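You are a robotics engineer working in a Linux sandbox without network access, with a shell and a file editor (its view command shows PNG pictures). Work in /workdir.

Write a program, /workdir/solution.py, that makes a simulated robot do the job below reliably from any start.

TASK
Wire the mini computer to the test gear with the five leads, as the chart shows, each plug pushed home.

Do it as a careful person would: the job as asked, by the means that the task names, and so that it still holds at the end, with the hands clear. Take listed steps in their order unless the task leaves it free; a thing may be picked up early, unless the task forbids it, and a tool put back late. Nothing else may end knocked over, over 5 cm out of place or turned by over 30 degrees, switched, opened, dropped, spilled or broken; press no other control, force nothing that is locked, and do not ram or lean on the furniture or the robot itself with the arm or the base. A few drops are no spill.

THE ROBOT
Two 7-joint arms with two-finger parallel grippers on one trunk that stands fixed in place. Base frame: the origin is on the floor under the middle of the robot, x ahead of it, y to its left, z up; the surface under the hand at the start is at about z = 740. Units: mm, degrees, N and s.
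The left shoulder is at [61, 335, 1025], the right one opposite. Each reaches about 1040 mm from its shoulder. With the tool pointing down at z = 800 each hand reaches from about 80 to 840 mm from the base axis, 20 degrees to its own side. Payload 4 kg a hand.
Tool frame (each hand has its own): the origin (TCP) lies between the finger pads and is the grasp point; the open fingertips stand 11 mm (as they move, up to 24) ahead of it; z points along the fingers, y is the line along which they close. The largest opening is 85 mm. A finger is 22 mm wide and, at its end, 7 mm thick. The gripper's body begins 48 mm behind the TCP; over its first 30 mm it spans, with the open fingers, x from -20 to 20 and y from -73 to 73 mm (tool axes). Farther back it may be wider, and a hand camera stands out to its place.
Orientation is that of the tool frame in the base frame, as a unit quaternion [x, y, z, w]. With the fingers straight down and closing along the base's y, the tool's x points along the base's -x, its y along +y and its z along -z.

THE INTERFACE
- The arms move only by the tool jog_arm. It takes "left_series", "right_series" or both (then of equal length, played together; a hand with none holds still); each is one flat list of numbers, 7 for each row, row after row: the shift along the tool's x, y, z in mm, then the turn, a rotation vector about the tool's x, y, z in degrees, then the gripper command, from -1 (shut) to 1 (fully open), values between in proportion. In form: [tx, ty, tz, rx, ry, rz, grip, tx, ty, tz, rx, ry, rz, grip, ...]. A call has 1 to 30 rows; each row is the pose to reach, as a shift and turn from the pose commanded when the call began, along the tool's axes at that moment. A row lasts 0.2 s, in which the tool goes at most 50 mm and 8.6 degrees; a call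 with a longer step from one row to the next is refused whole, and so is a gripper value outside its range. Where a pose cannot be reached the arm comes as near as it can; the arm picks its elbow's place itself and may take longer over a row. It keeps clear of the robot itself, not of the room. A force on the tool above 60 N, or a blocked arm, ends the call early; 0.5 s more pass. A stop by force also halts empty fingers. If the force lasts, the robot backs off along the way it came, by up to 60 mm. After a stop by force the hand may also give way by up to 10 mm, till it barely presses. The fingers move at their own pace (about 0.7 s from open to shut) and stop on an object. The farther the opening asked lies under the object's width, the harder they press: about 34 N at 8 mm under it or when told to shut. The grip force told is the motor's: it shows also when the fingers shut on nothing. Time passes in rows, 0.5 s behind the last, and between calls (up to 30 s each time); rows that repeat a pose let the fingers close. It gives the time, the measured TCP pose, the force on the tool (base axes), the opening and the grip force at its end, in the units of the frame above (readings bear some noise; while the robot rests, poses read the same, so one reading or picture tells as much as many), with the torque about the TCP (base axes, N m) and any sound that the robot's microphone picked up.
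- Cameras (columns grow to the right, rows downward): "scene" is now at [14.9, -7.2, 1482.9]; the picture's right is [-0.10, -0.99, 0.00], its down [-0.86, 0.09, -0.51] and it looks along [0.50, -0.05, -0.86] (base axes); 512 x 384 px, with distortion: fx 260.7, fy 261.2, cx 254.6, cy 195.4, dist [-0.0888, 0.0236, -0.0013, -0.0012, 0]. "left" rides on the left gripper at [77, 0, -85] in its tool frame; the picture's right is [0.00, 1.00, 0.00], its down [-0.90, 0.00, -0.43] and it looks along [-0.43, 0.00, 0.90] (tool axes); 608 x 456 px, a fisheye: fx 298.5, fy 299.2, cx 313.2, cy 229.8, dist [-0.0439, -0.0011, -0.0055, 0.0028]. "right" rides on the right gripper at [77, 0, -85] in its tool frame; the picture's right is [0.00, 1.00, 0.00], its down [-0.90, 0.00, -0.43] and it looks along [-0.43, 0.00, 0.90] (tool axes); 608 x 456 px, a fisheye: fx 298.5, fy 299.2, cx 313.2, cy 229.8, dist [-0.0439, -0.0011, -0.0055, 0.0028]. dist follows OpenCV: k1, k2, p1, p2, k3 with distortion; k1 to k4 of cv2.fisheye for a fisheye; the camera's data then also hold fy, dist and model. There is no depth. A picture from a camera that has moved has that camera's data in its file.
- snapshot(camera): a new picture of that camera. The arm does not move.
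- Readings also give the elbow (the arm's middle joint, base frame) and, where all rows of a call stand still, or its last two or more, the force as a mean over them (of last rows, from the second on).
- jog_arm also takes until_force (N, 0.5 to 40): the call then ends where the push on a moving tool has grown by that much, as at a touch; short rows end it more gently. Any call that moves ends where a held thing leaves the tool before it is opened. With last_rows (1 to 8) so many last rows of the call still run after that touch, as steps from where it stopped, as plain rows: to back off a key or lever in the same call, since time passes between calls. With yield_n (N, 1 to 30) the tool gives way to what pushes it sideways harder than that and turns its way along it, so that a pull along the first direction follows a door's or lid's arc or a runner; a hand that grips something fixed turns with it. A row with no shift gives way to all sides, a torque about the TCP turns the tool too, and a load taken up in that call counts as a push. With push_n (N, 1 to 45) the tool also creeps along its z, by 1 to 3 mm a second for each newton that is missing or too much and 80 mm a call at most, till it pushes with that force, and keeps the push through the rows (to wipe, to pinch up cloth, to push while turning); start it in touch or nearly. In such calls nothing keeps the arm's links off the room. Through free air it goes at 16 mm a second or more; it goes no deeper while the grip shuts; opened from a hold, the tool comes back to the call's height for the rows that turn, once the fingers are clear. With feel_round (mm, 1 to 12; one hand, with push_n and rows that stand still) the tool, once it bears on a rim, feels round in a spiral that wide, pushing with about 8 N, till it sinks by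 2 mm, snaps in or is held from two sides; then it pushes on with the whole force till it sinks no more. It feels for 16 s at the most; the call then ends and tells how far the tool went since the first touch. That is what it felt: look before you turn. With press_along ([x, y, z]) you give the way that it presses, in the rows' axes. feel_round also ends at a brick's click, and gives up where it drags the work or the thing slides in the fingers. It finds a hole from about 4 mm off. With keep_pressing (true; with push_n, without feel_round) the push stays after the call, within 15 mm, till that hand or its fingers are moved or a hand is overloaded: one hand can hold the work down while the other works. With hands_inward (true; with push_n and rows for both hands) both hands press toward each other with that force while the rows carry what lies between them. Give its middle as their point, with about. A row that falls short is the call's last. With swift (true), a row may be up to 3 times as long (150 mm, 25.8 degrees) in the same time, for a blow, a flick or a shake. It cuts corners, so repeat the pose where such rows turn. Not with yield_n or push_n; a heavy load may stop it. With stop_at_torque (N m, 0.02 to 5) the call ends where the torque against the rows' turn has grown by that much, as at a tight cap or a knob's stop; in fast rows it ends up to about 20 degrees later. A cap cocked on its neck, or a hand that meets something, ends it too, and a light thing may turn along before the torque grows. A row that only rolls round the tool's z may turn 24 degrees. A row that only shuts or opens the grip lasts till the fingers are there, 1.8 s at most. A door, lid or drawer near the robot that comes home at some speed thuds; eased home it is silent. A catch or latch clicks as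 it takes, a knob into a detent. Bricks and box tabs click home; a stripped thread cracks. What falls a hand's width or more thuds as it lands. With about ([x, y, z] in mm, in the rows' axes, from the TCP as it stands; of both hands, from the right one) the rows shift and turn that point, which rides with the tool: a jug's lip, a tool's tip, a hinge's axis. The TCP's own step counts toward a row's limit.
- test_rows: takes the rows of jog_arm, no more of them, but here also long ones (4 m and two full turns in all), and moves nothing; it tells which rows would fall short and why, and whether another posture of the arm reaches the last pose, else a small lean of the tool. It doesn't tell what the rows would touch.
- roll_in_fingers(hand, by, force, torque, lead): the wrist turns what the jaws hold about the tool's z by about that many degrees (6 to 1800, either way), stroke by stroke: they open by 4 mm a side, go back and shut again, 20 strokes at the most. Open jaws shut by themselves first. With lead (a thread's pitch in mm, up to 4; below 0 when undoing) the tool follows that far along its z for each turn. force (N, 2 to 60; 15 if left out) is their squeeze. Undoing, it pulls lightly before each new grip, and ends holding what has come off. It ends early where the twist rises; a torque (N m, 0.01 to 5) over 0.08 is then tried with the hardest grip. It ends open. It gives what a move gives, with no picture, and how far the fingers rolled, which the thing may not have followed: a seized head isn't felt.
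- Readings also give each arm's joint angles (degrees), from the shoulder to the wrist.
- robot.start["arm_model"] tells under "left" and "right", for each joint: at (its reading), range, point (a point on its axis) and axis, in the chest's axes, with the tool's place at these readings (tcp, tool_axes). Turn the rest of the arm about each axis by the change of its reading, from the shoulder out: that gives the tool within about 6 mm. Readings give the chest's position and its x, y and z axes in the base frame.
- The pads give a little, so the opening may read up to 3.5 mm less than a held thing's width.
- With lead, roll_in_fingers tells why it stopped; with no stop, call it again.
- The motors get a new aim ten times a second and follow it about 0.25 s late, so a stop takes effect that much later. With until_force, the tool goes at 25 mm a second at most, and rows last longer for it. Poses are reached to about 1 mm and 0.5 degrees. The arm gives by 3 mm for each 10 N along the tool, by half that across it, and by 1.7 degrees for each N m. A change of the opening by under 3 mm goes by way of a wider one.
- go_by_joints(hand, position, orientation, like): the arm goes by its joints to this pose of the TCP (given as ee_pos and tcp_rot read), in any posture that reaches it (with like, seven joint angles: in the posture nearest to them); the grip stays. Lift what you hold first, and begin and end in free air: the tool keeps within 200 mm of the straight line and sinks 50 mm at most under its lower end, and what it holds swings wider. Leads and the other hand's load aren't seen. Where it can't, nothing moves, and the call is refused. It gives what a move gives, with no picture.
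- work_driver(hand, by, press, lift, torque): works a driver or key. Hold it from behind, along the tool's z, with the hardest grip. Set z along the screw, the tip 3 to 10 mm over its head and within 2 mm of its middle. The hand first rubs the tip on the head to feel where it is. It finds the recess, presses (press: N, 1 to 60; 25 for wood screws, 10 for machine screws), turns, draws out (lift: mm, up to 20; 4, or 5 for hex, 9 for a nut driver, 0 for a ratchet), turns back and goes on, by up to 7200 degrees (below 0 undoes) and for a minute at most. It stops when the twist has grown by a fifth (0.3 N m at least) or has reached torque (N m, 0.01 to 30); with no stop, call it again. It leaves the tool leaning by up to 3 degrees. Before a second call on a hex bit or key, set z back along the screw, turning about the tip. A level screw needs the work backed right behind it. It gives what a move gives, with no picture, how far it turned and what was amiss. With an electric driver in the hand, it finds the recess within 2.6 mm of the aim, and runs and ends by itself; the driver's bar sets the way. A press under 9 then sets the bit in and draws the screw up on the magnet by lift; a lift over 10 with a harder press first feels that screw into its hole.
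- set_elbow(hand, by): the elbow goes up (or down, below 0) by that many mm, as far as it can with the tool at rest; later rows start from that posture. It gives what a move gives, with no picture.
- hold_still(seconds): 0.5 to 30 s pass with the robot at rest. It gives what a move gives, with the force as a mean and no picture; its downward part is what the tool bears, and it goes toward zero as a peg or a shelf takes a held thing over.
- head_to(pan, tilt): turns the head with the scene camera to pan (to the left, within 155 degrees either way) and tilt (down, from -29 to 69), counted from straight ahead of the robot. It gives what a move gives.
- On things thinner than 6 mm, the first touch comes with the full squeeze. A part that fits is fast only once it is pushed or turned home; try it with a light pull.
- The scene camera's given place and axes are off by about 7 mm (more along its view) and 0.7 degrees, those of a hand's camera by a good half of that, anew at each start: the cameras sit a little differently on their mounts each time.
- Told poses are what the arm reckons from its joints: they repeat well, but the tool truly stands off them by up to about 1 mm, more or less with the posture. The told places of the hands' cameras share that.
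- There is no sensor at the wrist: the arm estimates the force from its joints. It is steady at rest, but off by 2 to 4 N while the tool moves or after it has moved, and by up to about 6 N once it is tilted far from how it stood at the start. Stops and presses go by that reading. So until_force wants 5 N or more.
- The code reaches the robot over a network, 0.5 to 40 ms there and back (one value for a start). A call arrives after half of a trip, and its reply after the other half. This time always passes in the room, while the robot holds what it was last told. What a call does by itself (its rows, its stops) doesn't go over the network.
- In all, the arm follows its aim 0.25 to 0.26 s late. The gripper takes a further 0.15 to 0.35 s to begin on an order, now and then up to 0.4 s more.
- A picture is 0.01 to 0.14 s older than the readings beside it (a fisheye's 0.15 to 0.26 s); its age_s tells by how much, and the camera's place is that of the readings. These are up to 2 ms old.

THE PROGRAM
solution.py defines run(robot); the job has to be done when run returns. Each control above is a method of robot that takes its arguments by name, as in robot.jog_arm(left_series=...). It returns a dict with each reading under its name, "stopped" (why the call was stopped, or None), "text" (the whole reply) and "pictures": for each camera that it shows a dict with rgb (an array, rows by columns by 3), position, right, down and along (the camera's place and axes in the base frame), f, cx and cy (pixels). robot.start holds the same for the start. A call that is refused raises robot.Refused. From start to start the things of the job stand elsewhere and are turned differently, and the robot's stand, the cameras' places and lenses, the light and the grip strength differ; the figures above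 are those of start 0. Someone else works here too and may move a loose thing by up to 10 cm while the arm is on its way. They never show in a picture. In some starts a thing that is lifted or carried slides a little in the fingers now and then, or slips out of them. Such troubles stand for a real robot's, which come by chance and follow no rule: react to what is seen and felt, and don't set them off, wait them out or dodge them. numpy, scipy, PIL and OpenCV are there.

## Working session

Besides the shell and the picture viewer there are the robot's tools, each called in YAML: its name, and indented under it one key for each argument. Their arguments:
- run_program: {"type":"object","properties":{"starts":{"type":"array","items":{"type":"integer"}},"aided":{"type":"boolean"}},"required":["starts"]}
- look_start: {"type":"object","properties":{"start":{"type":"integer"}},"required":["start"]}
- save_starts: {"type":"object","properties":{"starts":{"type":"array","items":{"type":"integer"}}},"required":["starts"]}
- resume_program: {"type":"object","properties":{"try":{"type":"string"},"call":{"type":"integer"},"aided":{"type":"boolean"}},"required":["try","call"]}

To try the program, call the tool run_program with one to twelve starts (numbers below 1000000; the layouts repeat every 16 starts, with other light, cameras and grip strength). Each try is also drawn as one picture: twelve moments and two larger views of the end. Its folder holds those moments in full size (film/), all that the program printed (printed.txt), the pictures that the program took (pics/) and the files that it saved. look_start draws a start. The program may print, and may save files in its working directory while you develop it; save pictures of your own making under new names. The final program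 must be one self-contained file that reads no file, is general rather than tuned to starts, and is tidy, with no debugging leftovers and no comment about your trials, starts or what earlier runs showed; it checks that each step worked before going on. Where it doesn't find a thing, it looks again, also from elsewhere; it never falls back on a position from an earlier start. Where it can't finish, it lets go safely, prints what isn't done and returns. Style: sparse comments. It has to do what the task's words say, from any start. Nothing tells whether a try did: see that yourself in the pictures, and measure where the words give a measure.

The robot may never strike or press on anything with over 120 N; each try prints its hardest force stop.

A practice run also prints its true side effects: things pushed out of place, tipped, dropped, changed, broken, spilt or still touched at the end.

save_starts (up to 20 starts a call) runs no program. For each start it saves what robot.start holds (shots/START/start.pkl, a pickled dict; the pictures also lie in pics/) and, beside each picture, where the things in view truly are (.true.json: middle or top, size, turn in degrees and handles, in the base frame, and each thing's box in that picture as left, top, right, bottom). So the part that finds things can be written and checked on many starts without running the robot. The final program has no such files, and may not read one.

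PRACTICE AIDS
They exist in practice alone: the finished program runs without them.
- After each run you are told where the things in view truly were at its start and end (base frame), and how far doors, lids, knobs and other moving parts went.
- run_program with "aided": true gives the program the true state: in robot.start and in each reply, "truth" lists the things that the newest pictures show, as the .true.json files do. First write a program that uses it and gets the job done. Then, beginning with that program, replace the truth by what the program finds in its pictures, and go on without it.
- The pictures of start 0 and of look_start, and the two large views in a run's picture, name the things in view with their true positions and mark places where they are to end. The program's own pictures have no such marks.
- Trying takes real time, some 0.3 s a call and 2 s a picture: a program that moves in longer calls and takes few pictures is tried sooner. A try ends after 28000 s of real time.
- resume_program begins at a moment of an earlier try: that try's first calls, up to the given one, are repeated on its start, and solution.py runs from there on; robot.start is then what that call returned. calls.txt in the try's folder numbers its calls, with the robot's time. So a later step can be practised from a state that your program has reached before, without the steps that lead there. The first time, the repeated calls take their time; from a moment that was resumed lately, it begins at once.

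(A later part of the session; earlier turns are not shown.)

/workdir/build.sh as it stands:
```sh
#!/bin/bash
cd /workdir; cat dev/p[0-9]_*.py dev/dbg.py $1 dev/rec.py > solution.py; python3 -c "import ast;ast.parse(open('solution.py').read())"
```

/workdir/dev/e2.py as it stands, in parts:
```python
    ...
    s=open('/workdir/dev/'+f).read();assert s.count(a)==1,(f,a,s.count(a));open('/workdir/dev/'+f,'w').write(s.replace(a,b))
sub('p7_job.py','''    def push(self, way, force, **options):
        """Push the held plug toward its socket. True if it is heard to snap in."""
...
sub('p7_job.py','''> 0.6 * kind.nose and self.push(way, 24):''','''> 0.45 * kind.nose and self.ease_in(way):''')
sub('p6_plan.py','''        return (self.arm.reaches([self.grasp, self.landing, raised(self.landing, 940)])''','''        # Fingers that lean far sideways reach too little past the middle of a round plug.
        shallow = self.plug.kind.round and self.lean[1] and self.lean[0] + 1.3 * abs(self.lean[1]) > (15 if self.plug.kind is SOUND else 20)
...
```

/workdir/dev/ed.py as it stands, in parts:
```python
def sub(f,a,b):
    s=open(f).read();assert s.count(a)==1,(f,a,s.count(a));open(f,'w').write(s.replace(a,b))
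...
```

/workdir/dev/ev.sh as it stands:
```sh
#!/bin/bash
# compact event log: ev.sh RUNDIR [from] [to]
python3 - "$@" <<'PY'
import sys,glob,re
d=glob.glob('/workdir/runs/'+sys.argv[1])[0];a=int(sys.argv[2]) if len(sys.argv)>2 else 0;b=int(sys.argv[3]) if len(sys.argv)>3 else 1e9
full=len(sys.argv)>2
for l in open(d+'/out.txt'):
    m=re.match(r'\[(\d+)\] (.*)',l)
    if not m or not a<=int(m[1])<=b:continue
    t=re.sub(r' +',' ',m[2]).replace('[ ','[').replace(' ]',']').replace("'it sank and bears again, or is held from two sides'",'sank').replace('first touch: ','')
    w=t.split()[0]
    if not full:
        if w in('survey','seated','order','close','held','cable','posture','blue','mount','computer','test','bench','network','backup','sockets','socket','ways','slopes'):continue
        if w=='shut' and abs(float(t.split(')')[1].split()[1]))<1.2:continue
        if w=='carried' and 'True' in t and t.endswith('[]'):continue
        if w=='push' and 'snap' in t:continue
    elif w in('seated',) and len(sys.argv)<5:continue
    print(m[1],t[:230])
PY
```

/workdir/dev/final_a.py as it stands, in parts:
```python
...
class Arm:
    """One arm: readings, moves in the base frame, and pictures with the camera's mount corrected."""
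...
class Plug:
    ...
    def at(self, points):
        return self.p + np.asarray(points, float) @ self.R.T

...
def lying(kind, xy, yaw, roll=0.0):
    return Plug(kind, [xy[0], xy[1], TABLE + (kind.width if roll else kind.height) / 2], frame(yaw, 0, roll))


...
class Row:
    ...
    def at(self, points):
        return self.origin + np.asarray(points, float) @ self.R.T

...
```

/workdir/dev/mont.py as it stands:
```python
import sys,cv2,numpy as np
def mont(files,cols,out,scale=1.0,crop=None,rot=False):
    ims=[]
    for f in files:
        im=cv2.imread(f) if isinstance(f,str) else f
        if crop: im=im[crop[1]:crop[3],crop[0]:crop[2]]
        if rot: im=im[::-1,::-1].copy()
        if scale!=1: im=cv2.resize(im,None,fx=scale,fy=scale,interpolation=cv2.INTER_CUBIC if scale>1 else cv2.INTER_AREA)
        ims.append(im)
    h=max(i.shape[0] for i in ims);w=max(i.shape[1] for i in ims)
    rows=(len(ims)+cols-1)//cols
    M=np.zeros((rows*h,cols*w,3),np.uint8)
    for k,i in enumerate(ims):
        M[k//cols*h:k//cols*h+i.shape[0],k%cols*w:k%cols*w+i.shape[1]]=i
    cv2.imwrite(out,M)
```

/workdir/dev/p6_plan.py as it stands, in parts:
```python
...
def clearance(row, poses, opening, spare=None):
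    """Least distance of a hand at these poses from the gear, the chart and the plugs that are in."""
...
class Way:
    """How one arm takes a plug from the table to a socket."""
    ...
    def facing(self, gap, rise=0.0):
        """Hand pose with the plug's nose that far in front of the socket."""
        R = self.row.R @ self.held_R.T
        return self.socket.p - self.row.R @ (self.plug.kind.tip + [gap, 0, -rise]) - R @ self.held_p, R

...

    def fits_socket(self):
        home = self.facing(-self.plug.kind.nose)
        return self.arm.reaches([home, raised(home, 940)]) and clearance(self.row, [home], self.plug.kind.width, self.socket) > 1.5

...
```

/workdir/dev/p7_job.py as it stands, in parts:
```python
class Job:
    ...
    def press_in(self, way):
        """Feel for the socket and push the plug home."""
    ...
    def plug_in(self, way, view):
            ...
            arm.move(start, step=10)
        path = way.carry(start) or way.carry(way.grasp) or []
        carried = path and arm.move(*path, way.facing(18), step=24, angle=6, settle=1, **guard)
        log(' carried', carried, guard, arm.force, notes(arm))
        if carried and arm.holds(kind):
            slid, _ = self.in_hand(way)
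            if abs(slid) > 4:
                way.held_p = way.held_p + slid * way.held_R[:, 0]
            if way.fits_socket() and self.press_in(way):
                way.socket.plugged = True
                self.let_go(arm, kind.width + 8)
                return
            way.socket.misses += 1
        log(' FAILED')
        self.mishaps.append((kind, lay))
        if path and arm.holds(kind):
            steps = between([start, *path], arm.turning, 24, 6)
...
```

```bash
cd /workdir && cat dev/p3_calib.py dev/p4_plug.py dev/p5_row.py | head -430
```

```text
# Straight stretches of the open gripper's outline on one side, as a hand camera sees it (tool frame).
OUTLINE = np.array([
    [9.69, -49.86, 10.80, 9.48, -44.34, 11.00], [4.26, -42.46, 12.51, -7.66, -42.52, 12.50],
    [-10.99, -42.53, 3.36, -11.00, -42.54, -24.59], [6.59, -56.06, -22.93, 6.62, -55.97, -3.08],
    [6.76, -64.80, -30.82, 6.77, -59.75, -28.81], [11.52, -70.61, -64.63, 11.64, -72.95, -45.70],
    [16.28, -32.57, -43.62, 16.59, -22.27, -55.70], [16.47, -29.99, -64.91, 16.52, -36.98, -56.69],
    [9.49, -14.78, -46.49, 9.70, -8.51, -46.60]]).reshape(-1, 2, 3)


def lookup(image, px):
    px = px.astype(np.float32)
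    return cv2.remap(image, px[..., 0], px[..., 1], cv2.INTER_CUBIC, borderMode=cv2.BORDER_REPLICATE)


def profiles(image, px, normals, reach):
    """Picture values along the normals through px, every quarter pixel."""
    s = np.arange(-reach - 1, reach + 1.01, 0.25)
    side = normals[:, ::-1] * [-1, 1]
    return s, sum(lookup(image, (px + w * side)[:, None] + normals[:, None] * s[None, :, None]) for w in (-1, 0, 1)) / 3


def peaks(s, slope):
    """Place and height of each row's highest slope."""
    k = np.argmax(slope[:, 4:-4], 1) + 4
    a, b, c = (slope[np.arange(len(k)), k + i] for i in (-1, 0, 1))
    return s[k] + 0.25 * np.clip((a - c) / (2 * (a - 2 * b + c) - 1e-9), -1, 1), b


def fit_mount(cameras):
    """The true mount of a hand camera, from the open fingers in its pictures; None if they don't fit."""
    camera = cameras[0]
    greys = [c.rgb.astype(np.float32).mean(2) for c in cameras]
    ends = np.concatenate([OUTLINE, OUTLINE[:, ::-1] * [1, -1, 1]])
    t = np.linspace(0, 1, 8)[None, :, None]
    points = (ends[:, :1] * (1 - t) + ends[:, 1:] * t).reshape(-1, 3)
    along = np.repeat(unit(ends[:, 1] - ends[:, 0]), 8, 0)

    def seen(x, p=points):
        return camera.pixels((p - MOUNT[0] - x[:3]) @ (MOUNT[1] @ turn(x[3:6])))

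    normals = unit(seen(np.zeros(6), points + 0.1 * along) - seen(np.zeros(6)))[:, ::-1] * [1, -1]
    smooth = cv2.GaussianBlur(np.log(np.max(greys, 0) + 20), (0, 0), 2)
    shifts = np.stack(np.meshgrid(*[np.arange(-14.0, 14.1)] * 3), -1).reshape(-1, 3)
    px = camera.pixels((points - MOUNT[0] - shifts[:, None]) @ MOUNT[1])
    slope = lookup(cv2.Sobel(smooth, -1, 1, 0), px) * normals[:, 0] + lookup(cv2.Sobel(smooth, -1, 0, 1), px) * normals[:, 1]
    x = np.r_[shifts[np.argmax(slope.sum(1))], 0, 0, 0, 0]
    for reach in (5, 3, 2):
        px, index, edges = seen(x), [], []
        for grey in greys:
            s, values = profiles(grey, px, normals, reach)
            offset, height = peaks(s, 4 * ndimage.gaussian_filter1d(values, 3, order=1, mode='nearest'))
            index.append(np.flatnonzero(height > 8))
            edges.append((px + normals * offset[:, None])[index[-1]])
        index, edges = np.concatenate(index), np.concatenate(edges)
        if len(index) < 60:
            return None
        fit = least_squares(lambda x: np.r_[((seen(x)[index] - edges) * normals[index]).sum(1) + x[6], 0.2 * x[3:6]],
                            x, loss='cauchy', f_scale=0.25)
        x = fit.x
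    return (MOUNT[0] + x[:3], MOUNT[1] @ turn(x[3:6])) if np.median(np.abs(fit.fun)) < 0.35 else None


def prism(x0, x1, size0, size1, round_):
    """Corners of a solid between two cross-sections (width, height) along x."""
    a = np.radians(np.arange(0, 360, 22.5))
    ring = np.c_[np.cos(a), np.sin(a)] if round_ else np.array([[1, 1], [1, -1], [-1, -1], [-1, 1.0]])
    return np.concatenate([np.c_[np.full(len(ring), x), ring * size / 2] for x, size in ((x0, size0), (x1, size1))])


class Kind:
    """A lead and the shape of its plugs; a plug's origin is the middle of its body."""

    def __init__(self, name, length, width, height, nose, hole, hue):
        self.name, self.length, self.width, self.height, self.nose, self.hole, self.hue = name, length, width, height, nose, hole, hue
        self.round = width == height
        self.body = prism(-length / 2, length / 2, (width, height), (width, height), self.round)
        self.sleeve = prism(-length / 2, -length / 2 - 9, 7.0, 4.6, True)
        self.solid = np.r_[self.body, self.sleeve, prism(length / 2 + nose, length / 2 + nose, hole, hole, self.round)]
        self.tip = np.array([length / 2 + nose, 0, 0])
        self.tail = np.array([-length / 2 - 9, 0, 0])
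        self.grip = length / 2 - 17


# hue: log(red / green) and log(blue / green) of the sheath, with the table's colour taken as neutral.
KINDS = POWER, VIDEO, NET, USB, SOUND = (
    Kind('power', 28, 11, 11, 9, (6.3, 6.3), None),
    Kind('video', 30, 21, 11, 9, (15.3, 5.5), (0.17, 0.66)),
    Kind('net', 23, 15, 13, 12, (12.8, 8.8), (0.09, -1.0)),
    Kind('usb', 27, 17, 9, 10, (13.2, 5.6), (-0.38, 0.65)),
    Kind('sound', 26, 10, 10, 14, (4.5, 4.5), (-0.65, -0.33)))


def colour_maps(camera, table_points):
    """For each lead, how much each pixel looks like it (0 to 1)."""
    shown = camera.shows(table_points)
    table = np.median(camera.sample(table_points)[shown], 0) if shown.sum() > 20 else np.array([166.0, 153, 120])
    n = cv2.GaussianBlur((camera.rgb / table).astype(np.float32), (0, 0), 0.6)
    logs = np.log(n + 0.05)
    grey = np.array([-0.03, 0.08], np.float32)
    hue = np.stack([logs[..., 0] - logs[..., 1], logs[..., 2] - logs[..., 1]], -1) - grey
    maps = {}
    for kind in KINDS[1:]:
        own = (kind.hue - grey).astype(np.float32)
        maps[kind] = np.clip(hue @ own / (own @ own), 0, 1) * np.clip((unit(hue) @ unit(own) - 0.88) / 0.07, 0, 1)
    bright = n.max(-1)
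    ground = np.clip(cv2.blur(cv2.morphologyEx(bright, cv2.MORPH_CLOSE, np.ones((41, 41))), (15, 15)), 0.5, 1.4)
    maps[POWER] = np.clip((0.8 - bright / ground) / 0.55, 0, 1) * np.clip(1.8 - 3 * np.max(list(maps.values()), 0), 0, 1)
    return maps


def contour(camera, corners, p, R, spacing=2.0):
    """Points (plug frame) on the outline of a convex solid, their outward normals in the picture, and the outline."""
    px = camera.project(p + corners @ R.T)
    first = cv2.convexHull(px.astype(np.float32), returnPoints=False)[:, 0]
    second = np.roll(first, -1)
    edge = px[second] - px[first]
    normal = unit(edge)[:, ::-1] * [1, -1]
    normal *= np.sign(((px[first] - px.mean(0)) * normal).sum(1))[:, None]
    ends = np.cumsum(np.linalg.norm(edge, axis=1))
    count = int(np.clip(ends[-1] * np.linalg.norm(p - camera.pos) / camera.f[0] / spacing, 8, 80))
    at = np.interp((np.arange(count) + 0.5) / count * ends[-1], np.r_[0, ends], np.arange(len(ends) + 1))
    k, t = at.astype(int), (at % 1)[:, None]
    return corners[first[k]] * (1 - t) + corners[second[k]] * t, normal[k], (px[first], normal)


def beyond(px, outline):
    """How far pixels lie outside a convex outline."""
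    corners, normals = outline
    return (px @ normals.T - (corners * normals).sum(1)).max(-1)


class Plug:
    def __init__(self, kind, p, R):
        self.kind, self.p, self.R, self.score = kind, np.array(p, float), R, 0.0

    def at(self, points):
        return self.p + np.asarray(points, float) @ self.R.T

    @property
    def yaw(self):
        return heading(self.R[:, 0])

    @property
    def pitch(self):
        return float(np.degrees(np.arcsin(self.R[2, 0])))

    def moved(self, x):
        return Plug(self.kind, self.at(x[:3]), self.R @ turn(x[3:6]))

    def outline(self, camera):
        """Outline points of body and sleeve (plug frame), their pixels and their normals."""
        body, body_normals, body_hull = contour(camera, self.kind.body, self.p, self.R)
        sleeve, sleeve_normals, sleeve_hull = contour(camera, self.kind.sleeve, self.p, self.R)
        points, normals = np.r_[body, sleeve], np.r_[body_normals, sleeve_normals]
        px = camera.project(self.at(points))
        keep = np.r_[beyond(px[:len(body)], sleeve_hull) > 0.8,
                     (beyond(px[len(body):], body_hull) > 1) & (sleeve[:, 0] > self.kind.tail[0] + 0.5)]
        keep &= camera.shows(self.at(points)) & (self.kind is not POWER or self.p[2] > TABLE + 20 or camera.on_table(self.at(points)))
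        return points[keep], px[keep], normals[keep]

    def match(self, camera, depth=1.6):
        """How well the picture shows this plug here, from 0 to 1; None if too little of it is in view."""
        points, px, normals = self.outline(camera)
        if len(points) < 16:
            return None
        image = camera.maps[self.kind]
        reach = max(1.5, depth * camera.f[0] / np.linalg.norm(self.p - camera.pos))
        inner, outer = lookup(image, np.stack([px - reach * normals, px + reach * normals]))
        half = self.kind.length / 2
        axis = np.array([[x, 0, 0] for x in (-half - 11, -half - 7, -half - 3, -half / 2, 0, half / 2)])
        filled = lookup(image, camera.project(self.at(axis))[None])[0]
        return float(np.mean(np.clip(inner - outer, 0, 1)) * min(1.0, 0.3 + min(filled[:3].mean(), filled[3:].mean())))

    def fit(self, cameras, spread, reaches=(4.0, 2.5, 1.5)):
        """The plug moved onto its edges in the pictures; spread is how far each of the six moves may go."""
        x, spread = np.zeros(6), np.array(spread, float)
        for reach in reaches:
            found = []
            for camera in cameras:
                points, px, normals = self.moved(x).outline(camera)
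                if len(points) < 12:
                    continue
                scale = camera.f[0] / np.linalg.norm(self.p - camera.pos)
                s, values = profiles(camera.maps[self.kind], px, normals, max(2, round(reach * scale)))
                slope = -4 * ndimage.gaussian_filter1d(values, 3, order=1, mode='nearest')
                offset, height = peaks(s, slope * np.exp(-(s / s[-1]) ** 2 / 2))
                k = height > 0.07
                found.append((camera, points[k], (px + normals * offset[:, None])[k], normals[k]))
            if sum(len(f[1]) for f in found) < 12:
                break

            def misses(x):
                plug = self.moved(x)
                return np.concatenate([((c.project(plug.at(points)) - edges) * normals).sum(1) for c, points, edges, normals in found])
            for _ in range(3):
                r = misses(x)
                J = np.array([misses(x + d) - r for d in 0.05 * np.eye(6)]).T / 0.05
                w = 1 / (1 + (r / (0.5 * reach)) ** 2)
                x = x - np.linalg.solve(J.T @ (J * w[:, None]) + np.diag(spread ** -2), J.T @ (w * r) + x / spread ** 2)
        plug = self.moved(x)
        plug.score = max([m for m in (plug.match(c) for c in cameras) if m is not None], default=0.0)
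        return plug


def lying(kind, xy, yaw, roll=0.0):
    return Plug(kind, [xy[0], xy[1], TABLE + (kind.width if roll else kind.height) / 2], frame(yaw, 0, roll))


FLAT = (10, 10, 0.2, 0.5, 0.5, 15)


def guess_plug(kind, image, grid, seed):
    """The two likeliest ways, heading opposite, for a plug to lie near a cell of a top view."""
    half, side = kind.length / 2, kind.width / 2
    zones = [(1.0, [(x, y) for x in np.linspace(2 - half, half - 2, 5) for y in (2 - side, 0, side - 2)]),
             (-0.6, [(x, y) for x in np.linspace(-half - 8, half, 6) for y in (-side - 4, side + 4)]),
             (-0.6, [(half + x, y) for x in (4, 7, 11) for y in (-2, 2)]),
             (-0.3, [(-half - 6, y) for y in (-6.5, 6.5)]),
             (0.6, [(-half - x, 0) for x in (3, 6, 9, 13)])]
    points = np.array([complex(*p) for _, zone in zones for p in zone])
    weights = np.array([w / len(zone) for w, zone in zones for _ in zone])
    yaws = np.arange(0.0, 360, 10)
    shifts = np.array([complex(x, y) for x in (-9, -6, -3, 0, 3, 6, 9) for y in (-2, 0, 2)])
    centres = complex(*grid[seed][:2]) + np.exp(1j * np.radians(yaws))[:, None] * shifts
    at = (centres[..., None] + np.exp(1j * np.radians(yaws))[:, None, None] * points).reshape(-1, len(points))
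    origin, down, right = (complex(*v[:2]) for v in (grid[0, 0], grid[1, 0] - grid[0, 0], grid[0, 1] - grid[0, 0]))
    scores = (lookup(image, np.stack([((at - origin) / right).real, ((at - origin) / down).real], -1)) @ weights).reshape(centres.shape)
    best = np.argmax(scores.max(1))
    other = np.argmax(np.where(np.abs(wrap(yaws - yaws[best])) > 100, scores.max(1), -9))
    spots = [(centres[k, np.argmax(scores[k])], yaws[k]) for k in (best, other) if scores[k].max() > 0.5]
    return [lying(kind, (c.real, c.imag), yaw) for c, yaw in spots]


def follow(plug, cameras, steps):
    """Points, 5 mm apart, along the cable behind a lying plug, and how clearly the pictures show it."""
    bends = np.radians([-15, -7, -3, 0, 3, 7, 15])
    paths = np.r_[plug.at(plug.kind.tail)[:2], TABLE + 2][None, None]
    ways, scores = np.radians([plug.yaw + 180]), np.zeros(1)
    wide = [cv2.dilate(c.maps[plug.kind], np.ones((7, 7))) for c in cameras]
    for _ in range(steps):
        ways = ways[:, None] + bends
        ends = paths[:, -1:] + 5 * np.stack([np.cos(ways), np.sin(ways), 0 * ways], -1)
        seen = np.max([c.sample(ends, c.maps[plug.kind]) * c.shows(ends) for c in cameras], 0)
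        agreed = np.min([np.maximum(c.sample(ends, image), ~c.shows(ends)) for c, image in zip(cameras, wide)], 0)
        seen *= 0.5 + np.minimum(agreed, 0.5)
        scores = (scores[:, None] + np.where(cameras[0].table(ends), np.minimum(seen, 0.7), 0.2) - 5 * bends ** 2).ravel()
        ends, ways, order = ends.reshape(-1, 3), ways.ravel(), np.argsort(-scores)
        keys = np.round(np.c_[ends[order, :2] / 1.5, ways[order] / 0.08])
        keep = order[np.sort(np.unique(keys, axis=0, return_index=True)[1])[:200]]
        paths, ways, scores = np.concatenate([paths[keep // len(bends)], ends[keep, None]], 1), ways[keep], scores[keep]
    return paths[0], scores[0] / steps


def find_plugs(kind, cameras, grid):
    """Plugs of a kind that lie on the part of the table under a grid of 1.5 mm, best first."""
    grid = grid + UP * kind.height / 2
    found = []
    for camera in cameras:
        image = camera.sample(grid, camera.maps[kind]) * (camera.shows(grid) & camera.table(grid))
        if kind is POWER:
            image *= camera.on_table(grid)
        thick = cv2.GaussianBlur(image, (0, 0), 2)
        seeds = np.argwhere((thick > 0.55) & (thick == cv2.dilate(thick, np.ones((13, 13)))))
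        for seed in sorted(map(tuple, seeds), key=lambda s: -thick[s])[:8]:
            if any(np.linalg.norm(plug.p - grid[seed]) < 9 and plug.score > 0.55 for plug in found):
                continue
            for guess in guess_plug(kind, image, grid, seed):
                views = sorted(cameras, key=lambda c: np.linalg.norm(c.pos - guess.p) + 1000 * (guess.match(c) is None))[:2]
                found.append(guess.fit(views, FLAT))
                found[-1].score *= np.clip(0.25 + 1.7 * follow(found[-1], views, 8)[1], 0.4, 1)
    plugs = []
    for plug in sorted(found, key=lambda plug: -plug.score):
        if plug.score > 0.25 and not any(overlap(plug, other) for other in plugs):
            plugs.append(plug)
    return plugs


def with_slope(plug, cameras):
    """A plug that was taken to lie flat, at the slope that pictures from two sides show; its cable may prop it up."""
    ray, fits, scores = plug.p - cameras[0].pos, [], []
    for pitch, lift in ((0, 0), (0, 4), (8, 0), (-6, 0), (-11, 0), (-16, 0), (-22, 0), (-29, 0), (-37, 0)):
        guess = Plug(plug.kind, plug.p, frame(plug.yaw, pitch))
        guess.p += ray * (TABLE + lift - guess.at(plug.kind.solid)[:, 2].min()) / ray[2]
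        fits.append(guess.fit(cameras, FLAT))
        scores.append(np.mean([fits[-1].match(c, 1.1) or 0 for c in cameras]))
    log(' slopes', (100 * np.array(scores)).round())
    scores[0] += 0.03
    return fits[np.argmax(scores)] if max(scores) > 0.35 else plug


def overlap(a, b):
    along, across, _ = np.abs((a.p - b.p) @ b.R)
    return along < b.kind.length * 0.8 and across < b.kind.height * 0.8


# The gear stands in a row. Row frame: origin under the middle of the computer's face, x into it, y to the left.
# Boxes as (y from, y to, height): supply, screen, computer, switch, drive, speaker.
BOXES = ((286, 384, 76), (127, 263, 152), (-98, 98, 64), (-216, -124, 64), (-309, -241, 68), (-411, -333, 127))
SOCKET_HEIGHT = 38.0
LEAD_LENGTH = 430.0


class Socket:
    """places: where to search along the row. Of two like sockets, the chart's one has the shorter label."""

    def __init__(self, name, kind, places, dark_face=False):
        self.name, self.kind, self.places, self.dark_face = name, kind, places, dark_face
        self.p, self.plugged, self.misses, self.checks = None, False, 0, 0


def chart():
    return [Socket('computer POWER', POWER, [76]), Socket('computer VIDEO', VIDEO, [38]), Socket('computer NET', NET, [0]),
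            Socket('computer USB', USB, [-38]), Socket('computer SOUND', SOUND, [-76]),
            Socket('bench supply MINI', POWER, [313, 357]), Socket('test screen VIDEO', VIDEO, [195], True),
            Socket('network switch TEST', NET, [-149, -191], True), Socket('backup drive USB', USB, [-275]),
            Socket('test speaker INPUT', SOUND, [-372], True)]


def socket_pattern(socket, step):
    """A dark hole on a light face, or a bright rim on a dark one."""
    w, h = np.array(socket.kind.hole) / 2
    y, z = np.meshgrid(*[np.arange(-round((r + 3) / step), round((r + 3) / step) + 1) * step for r in (w, h)])
    out = np.hypot(y, z) - w if socket.kind.round else np.maximum(np.abs(y) - w, np.abs(z) - h)
    pattern = np.exp(-((out - 0.4) / 0.75) ** 2) - 0.15 * (out < 0) if socket.dark_face else np.tanh(out / 0.7)
    return pattern.astype(np.float32)


def face_view(camera, points):
    grey = camera.sample(points, np.log(camera.rgb.astype(np.float32).mean(2) + 8))
    return grey, camera.shows(points)


def socket_scores(socket, grey, shown, step):
    pattern = socket_pattern(socket, step)
    scores = cv2.matchTemplate(grey, pattern, cv2.TM_CCOEFF_NORMED)
    scores = np.pad(scores, [(n // 2, n // 2) for n in pattern.shape])
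    return scores * cv2.erode(shown.astype(np.uint8), np.ones(pattern.shape))


def label_width(grey, row, column, step):
    """Width of the light lettering above a socket, in mm."""
    band = grey[row - round(20 / step):row - round(13 / step), max(0, column - round(21 / step)):column + round(21 / step)]
    band = cv2.morphologyEx(band, cv2.MORPH_TOPHAT, np.ones((7, 7))).max(0)
    ink = np.flatnonzero(band > 0.45 * np.percentile(band, 80))
    return np.ptp(ink) * step if len(ink) else 0.0


class Row:
    def __init__(self, x, y):
        self.origin, self.R = np.array([x, y, TABLE]), np.eye(3)
        self.sockets = chart()

    def at(self, points):
        return self.origin + np.asarray(points, float) @ self.R.T

    def local(self, points):
        return (np.asarray(points, float) - self.origin) @ self.R

    @property
    def yaw(self):
        return heading(self.R[:, 0])

    def table(self, points):
        """Which points lie over the free table in front of the row."""
        x, y, _ = np.moveaxis(self.local(points), -1, 0)
        return (x < -2) & (x > -268) & (y > -452) & (y < 432)

    def top_grid(self, step):
        return self.at(grid([0, 450, 0], [-1, 0, 0], [0, -1, 0], 285, 915, step))

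    def find_computer(self, camera):
        """Move the origin onto the computer's five sockets. True if they are in the picture."""
        step, best = 0.5, (0, None)
        for x in np.arange(-50.0, 51, 1.0):
            points = self.at(grid([x, 150, SOCKET_HEIGHT + 9], [0, 0, -1], [0, -1, 0], 18, 300, step))
            view = face_view(camera, points)
            total = sum(np.roll(cv2.dilate(socket_scores(s, *view, step), np.ones((1, 3)))[18], round(s.places[0] / step))
                        for s in self.sockets[:5]) / 5
            best = max(best, (total.max(), points[18, np.argmax(total)]), key=lambda b: b[0])
        log('computer', *best)
        if best[0] < 0.55:
            return False
        self.origin = best[1] - UP * SOCKET_HEIGHT
        found = [self.spot(s, s.places[0], camera) for s in self.sockets[:5]]
        self.origin += np.median([p - self.at([0, s.places[0], SOCKET_HEIGHT]) for s, (_, p, _) in zip(self.sockets, found)], 0)
        for socket in self.sockets[:5]:
            socket.p = self.at([0, socket.places[0], SOCKET_HEIGHT])
        return True

    def spot(self, socket, place, camera):
        """How well a picture shows such a socket near a place, where, and how wide its label is (0 if hidden)."""
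        step = 0.4
        points = self.at(grid([0, place + 32, SOCKET_HEIGHT + 28], [0, 0, -1], [0, -1, 0], 42, 64, step))
        grey, shown = face_view(camera, points)
        scores = socket_scores(socket, grey, shown, step)[55:86, 60:101]
        row, column = np.array(np.unravel_index(np.argmax(scores), scores.shape)) + [55, 60]
        ray = points[row, column] - camera.pos
        label = label_width(grey, row, column, step) * shown[row - 50, column - 40:column + 40].all()
        log(' socket', socket.name, scores.max(), self.local(points[row, column]) - [0, place, 38], label)
        return scores.max(), camera.pos + ray * (TABLE + SOCKET_HEIGHT - camera.pos[2]) / ray[2], label

    def find_socket(self, socket, camera, least):
        """Set the socket's place if this picture shows it at least that clearly."""
        found = sorted((self.spot(socket, place, camera) for place in socket.places), key=lambda f: f[2])
        if min(f[0] for f in found) > least and (len(found) == 1 or 18 < found[0][2] < found[1][2] - 2.5 < 35):
            socket.p = found[0][1]


def guess_row(scene):
    """Rough place of the row from the blue network switch in a scene picture; None if it isn't there."""
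    points = grid([850, 650, TABLE + 50], [-1, 0, 0], [0, -1, 0], 550, 1200, 2.0)
    top = scene.sample(points).astype(np.float32)
    blue = ((top[..., 2] > 1.35 * top[..., 0]) & (top[..., 2] > 1.15 * top[..., 1])).astype(np.uint8)
    blue = cv2.morphologyEx(cv2.morphologyEx(blue, cv2.MORPH_CLOSE, np.ones((3, 3))), cv2.MORPH_OPEN, np.ones((15, 15)))
    _, _, stats, middles = cv2.connectedComponentsWithStats(blue)
    sized = [k for k in range(1, len(stats)) if 35 < stats[k, cv2.CC_STAT_WIDTH] < 62 and stats[k, cv2.CC_STAT_AREA] > 1000]
    log('blue', stats[1:].tolist())
    if not sized:
        return None
    column, row = middles[max(sized, key=lambda k: stats[k, cv2.CC_STAT_AREA])]
    x, y, _ = points[round(row), round(column)]
    return Row(x - 54, y + 168)
```

```bash
cd /workdir && ls runs | grep -E '^01[89]' ; dev/ev.sh '018*113*' 30 110 | cut -c1-220
```

```text
018_start112
018_start113
018_start114
018_start115
018_start116
018_start117
018_start118
018_start119
018_start122
018_start123
018_start126
018_start127
019_start9
36 sockets [[532.0, 206.0], [532.0, 168.0], [532.0, 130.0], [532.0, 92.0], [532.0, 54.0], [532.0, 442.6], [532.0, 324.2], [532.5, -18.1], [532.5, -144.6], [532.0, -240.4]]
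36 survey t 68.5 power(390 509 72 0.80 [(4.5, 0)]) power(348 522 73 0.78 [(4.5, 0)]) video(361 290 73 0.70 [(4.5, 0)]) video(319 302 74 0.66 [(4.5, 0)]) net(472 226 62 0.53 [(4.5, 0)]) net(511 206 61 0.52 [(4.5, 0)]) usb
36  order ['sound', 'usb', 'net', 'video', 'power'] 6.41
36  ways [(19, 'computer SOUND', [489.0, -131.0]), (-16, 'test speaker INPUT', [489.0, -131.0])]
36 PLUG test speaker INPUT right [489. -131. 745.] 80
40  slopes [81. 47. 66. 69. 57. 47. 44. 43. 47.]
40  close [490.3 -130.1 744.9] 79.42 0.04 0.97 [(4.5, 0), (3.0, 0)] False 
46  shut (4, -13) 0 -0.2 [-3.9 0. 23.5]
47  held [0.3 0.3 -0.] 0.99 0.0 w 9.8 
48  carried True {} [-0.6 -0.8 0.8] []
49  held [0. -0.1 -0.] 0.65 0.0 w 9.8 
49  FAILED
62 sockets [[532.0, 206.0], [532.0, 168.0], [532.0, 130.0], [532.0, 92.0], [532.0, 54.0], [532.0, 442.6], [532.0, 324.2], [532.5, -18.1], [532.5, -144.6], [532.0, -240.4]]
62 survey t 113.7 power(390 509 73 0.78 [(4.5, 0)]) power(348 522 73 0.77 [(4.5, 0)]) video(361 289 73 0.70 [(4.5, 0)]) video(318 302 74 0.65 [(4.5, 0)]) net(511 205 60 0.53 [(4.5, 0)]) net(471 224 63 0.53 [(4.5, 0)]) us
62  order ['sound', 'usb', 'net', 'video', 'power'] 7.33
62  ways [(49, 'computer SOUND', [489.0, -131.0]), (14, 'test speaker INPUT', [489.0, -131.0])]
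62 PLUG test speaker INPUT right [489. -131. 745.] 74
66  slopes [76. 45. 63. 64. 53. 46. 43. 42. 41.]
66  close [490.6 -130.2 744.9] 74.43 0.05 0.95 [(4.5, 0), (3.0, 0)] False 
72  shut (4, -13) 0 0.1 [-3.8 0. 23.8]
73  held [0.3 0.2 -0.] 0.97 0.0 w 10.1 
74  carried True {} [0.5 -1.5 1.8] []
75  held [0.1 -0.1 -0.1] 0.76 0.0 w 10.1 
75  FAILED
83  socket test speaker INPUT 0.69 [0. 0.8 0.8] 29.6
91 sockets [[532.0, 206.0], [532.0, 168.0], [532.0, 130.0], [532.0, 92.0], [532.0, 54.0], [532.0, 442.6], [532.0, 324.2], [532.5, -18.1], [532.5, -144.6], [532.8, -241.1]]
91 survey t 153.9 power(390 509 73 0.79 [(4.5, 0)]) power(348 522 73 0.78 [(4.5, 0)]) video(360 290 73 0.69 [(4.5, 0)]) video(318 302 73 0.64 [(4.5, 0)]) net(510 206 59 0.53 [(4.5, 0)]) net(472 226 61 0.52 [(4.5, 0)]) us
91  order ['sound', 'usb', 'net', 'video', 'power'] 6.0
91  ways []
91 PULL sound right -2.45 43.0 [459. -237.] [476. -234.] [(([466., -123.]), 95)]
93 refused right 10 [-59.4 43.7 -116.1 96.7 -132.6 -96.5 -53.1] it found no way there; nothing moved
98  cable 0.67 [1.9 0.4 0.]
103  pinched 2.0 [0.9 -2.9 1.9]
104  drawn True {} 2.0 [0. -2.5 2.4] []
```

```bash
cd /workdir/dev && cat lib.py | head -40; cat > t50.py <<'E'
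from lib import *
row=Row(532,130)
for s in row.sockets: s.p=row.at([0,s.places[0],38])
class A:
    turning=1
    shoulder=np.array([61,-335,1025.])
    reaches=Arm.reaches
arm=A()
for kind,sock in ((SOUND,9),(VIDEO,6),(POWER,5),(NET,7),(USB,8)):
  for lean in ((4,-13),(4,0),(10,0),(15,0),(10,7)):
    w=Way(row,arm,lying(kind,(490,-130),79),row.sockets[sock],lean,4.5)
    home=w.facing(-kind.nose)
    print(kind.name,lean,w.held_p.round(1),round(clearance(row,[home],kind.width,w.socket),2), end=' ')
    for d in (-2,-1,1,2):
        w2=Way(row,arm,lying(kind,(490,-130),79),row.sockets[sock],lean,4.5); w2.held_p=w2.held_p+d*w2.held_R[:,0]
        print(round(clearance(row,[w2.facing(-kind.nose)],kind.width,w.socket),2),end=' ')
    print()
E
python3 t50.py
```

```text
import sys,glob,pickle,json,os,time
sys.path.insert(0,'/workdir/dev')
for _f in sorted(glob.glob('/workdir/dev/p[0-9]_*.py')): exec(compile(open(_f).read(),_f,'exec'))
from mont import mont
np.set_printoptions(precision=2,suppress=True,linewidth=200)
def loadpic(png):
    p=json.load(open(png[:-4]+'.json'));p['rgb']=cv2.imread(png)[...,::-1].copy();return p
P0,R0=MOUNT
GAUGE=np.zeros(6)
def handcam(png,x):
    c=Camera(loadpic(png));side='left' if 'left' in png else 'right'
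    R=c.R@R0.T;p=c.pos-R@np.array([76.8,0,-83.2 if side=='left' else -85.4])
    c.hand=p,R;c.pos=p+R@(P0+x[:3]+GAUGE[:3]);c.R=R@turn(GAUGE[3:])@R0@turn(x[3:6]);c.side=side;c.file=png;c.opening=85;return c
def survey(s):
    X=pickle.load(open('/workdir/dev/fingers.pkl','rb'))[1]
    d=glob.glob(f'/workdir/runs/00[57]_start{s}')[0]
    return {h:[handcam(f,X[s,h]) for f in sorted(glob.glob(f'{d}/pics/*_{h}.png'))] for h in ('left','right')}
def truth(s): return json.load(open(f'/workdir/shots/{s%16}/pics/000_scene.true.json'))['things']
SURV=[0,1,2,3,4,5,6,8,10,11,13,15]
def grid0(o,ex,ey,w,h,res):
    a,b=np.meshgrid(np.arange(w)*res,np.arange(h)*res)
    return np.array(o,float)+a[...,None]*np.array(ex,float)+b[...,None]*np.array(ey,float)
BYCOL=dict(zip(('black','purple','yellow','blue','green'),KINDS))
def true_plugs(things):
    out=[]
    for t in things:
        if 'plug' in t['name']:
            k=BYCOL[t['name'].split()[0]];F=frame(t['yaw']+90)
            out.append(Plug(k,np.array(t['centre'],float)+F[:,0]*{'power':-1.1,'video':-2,'net':-2.8,'usb':-1.3,'sound':-3.6}[k.name],F))
    return out
def rowxy(V):
    p=V['left'][1].hand[0];s=int(V['left'][1].file.split('start')[1].split('/')[0]);cx=[t for t in truth(s) if 'chart' in t['name']][0]['centre'][0];return 482+50*round((cx-690)/50),-20+50*round((p[1]-330+20)/50)
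def prep(c,x0,y0):
    c.table=lambda P:(P[...,0]<x0-2)&(P[...,0]>x0-268)&(P[...,1]>y0-452)&(P[...,1]<y0+432)
    c.maps=colour_maps(c,grid0([x0-20,y0+420,740],[0,-1,0],[-1,0,0],170,50,5));return c
def crop(c,plug,size=200,mm=32,kind=None,draw=True):
    u=c.project(plug.p);k=size/(2*mm*c.f[0]/np.linalg.norm(c.pos-plug.p))
    M=np.array([[-k,0,size/2+k*u[0]],[0,-k,size/2+k*u[1]]])
    a=cv2.warpAffine(c.rgb[...,::-1].copy(),M,(size,size),flags=cv2.INTER_CUBIC)
    b=cv2.warpAffine((c.maps[plug.kind]*255).astype(np.uint8),M,(size,size));b=np.dstack([b]*3)
sound (4, -13) [-4.1 -0.  22.6] 1.66 0.0 0.66 2.66 3.66 
sound (4, 0) [-4.   0.  20.8] 1.46 0.0 0.46 2.46 3.46 
sound (10, 0) [-4.1  0.  22.2] 5.66 3.66 4.66 6.66 7.66 
sound (15, 0) [-4.1  0.  23.3] 5.83 3.83 4.83 6.83 7.83 
sound (10, 7) [-4.2  0.  23.2] 5.93 3.93 4.93 6.93 7.93 
video (4, -13) [-2.   0.  24.8] 0.0 0.0 0.0 0.0 0.0 
video (4, 0) [-2.  -0.  20.7] 0.0 0.0 0.0 0.0 0.0 
video (10, 0) [-2.  -0.  21.9] 0.0 0.0 0.0 0.0 0.0 
video (15, 0) [-1.9 -0.  22.8] 2.83 2.25 2.36 3.0 3.14 
video (10, 7) [-2.  -0.  24.1] 0.0 0.0 0.0 0.0 0.0 
power (4, -13) [-3.1 -0.  22.1] 0.0 0.0 0.0 0.0 0.0 
power (4, 0) [-3.  -0.  20.2] 0.0 0.0 0.0 0.0 0.0 
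power (10, 0) [-3.1 -0.  21.5] 5.58 3.58 4.58 6.58 7.58 
power (15, 0) [-3.1 -0.  22.5] 5.69 3.69 4.69 6.69 7.69 
power (10, 7) [-3.2  0.  22.5] 5.85 3.85 4.85 6.85 7.85 
net (4, -13) [-5.5 -0.  23.5] 5.88 3.88 4.88 6.88 7.88 
net (4, 0) [-5.5 -0.  20.1] 5.65 3.65 4.65 6.65 7.65 
net (10, 0) [-5.4 -0.  21.7] 5.4 3.4 4.4 6.4 7.4 
net (15, 0) [-5.3 -0.  22.9] 5.43 3.43 4.43 6.43 7.43 
net (10, 7) [-5.4 -0.  23.5] 5.72 3.72 4.72 6.72 7.72 
usb (4, -13) [-3.5  0.  25.6] 1.74 0.0 0.74 2.74 3.74 
usb (4, 0) [-3.5 -0.  22. ] 1.49 0.0 0.49 2.49 3.49 
usb (10, 0) [-3.4 -0.  23.3] 5.75 3.75 4.75 6.75 7.75 
usb (15, 0) [-3.4 -0.  24.4] 5.96 3.96 4.96 6.96 7.96 
usb (10, 7) [-3.4  0.  25.3] 6.09 4.09 5.09 7.09 8.09 
```

```bash
cd /workdir/dev && cat ed.py && python3 - <<'E'
from ed import sub
import inspect
print(inspect.signature(sub))
E
```

```text
def sub(f,a,b):
    s=open(f).read();assert s.count(a)==1,(f,a,s.count(a));open(f,'w').write(s.replace(a,b))
def swap(f,start,end,new):
    s=open(f).read();i=s.index(start);j=s.index(end,i+1) if end else len(s);open(f,'w').write(s[:i]+new+s[j:])
(f, a, b)
```

```bash
cd /workdir/dev && python3 - <<'E'
from ed import sub
sub('p6_plan.py',"def fits_socket(self):","def fits_socket(self, margin=2.0):")
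sub('p6_plan.py',"self.plug.kind.width, self.socket) > 1.5","self.plug.kind.width, self.socket) > margin")
sub('p7_job.py',"if way.fits_socket() and self.press_in(way):","if way.fits_socket(0.8) and self.press_in(way):")
E
cd /workdir && ./build.sh
```

```text
(no output)
```

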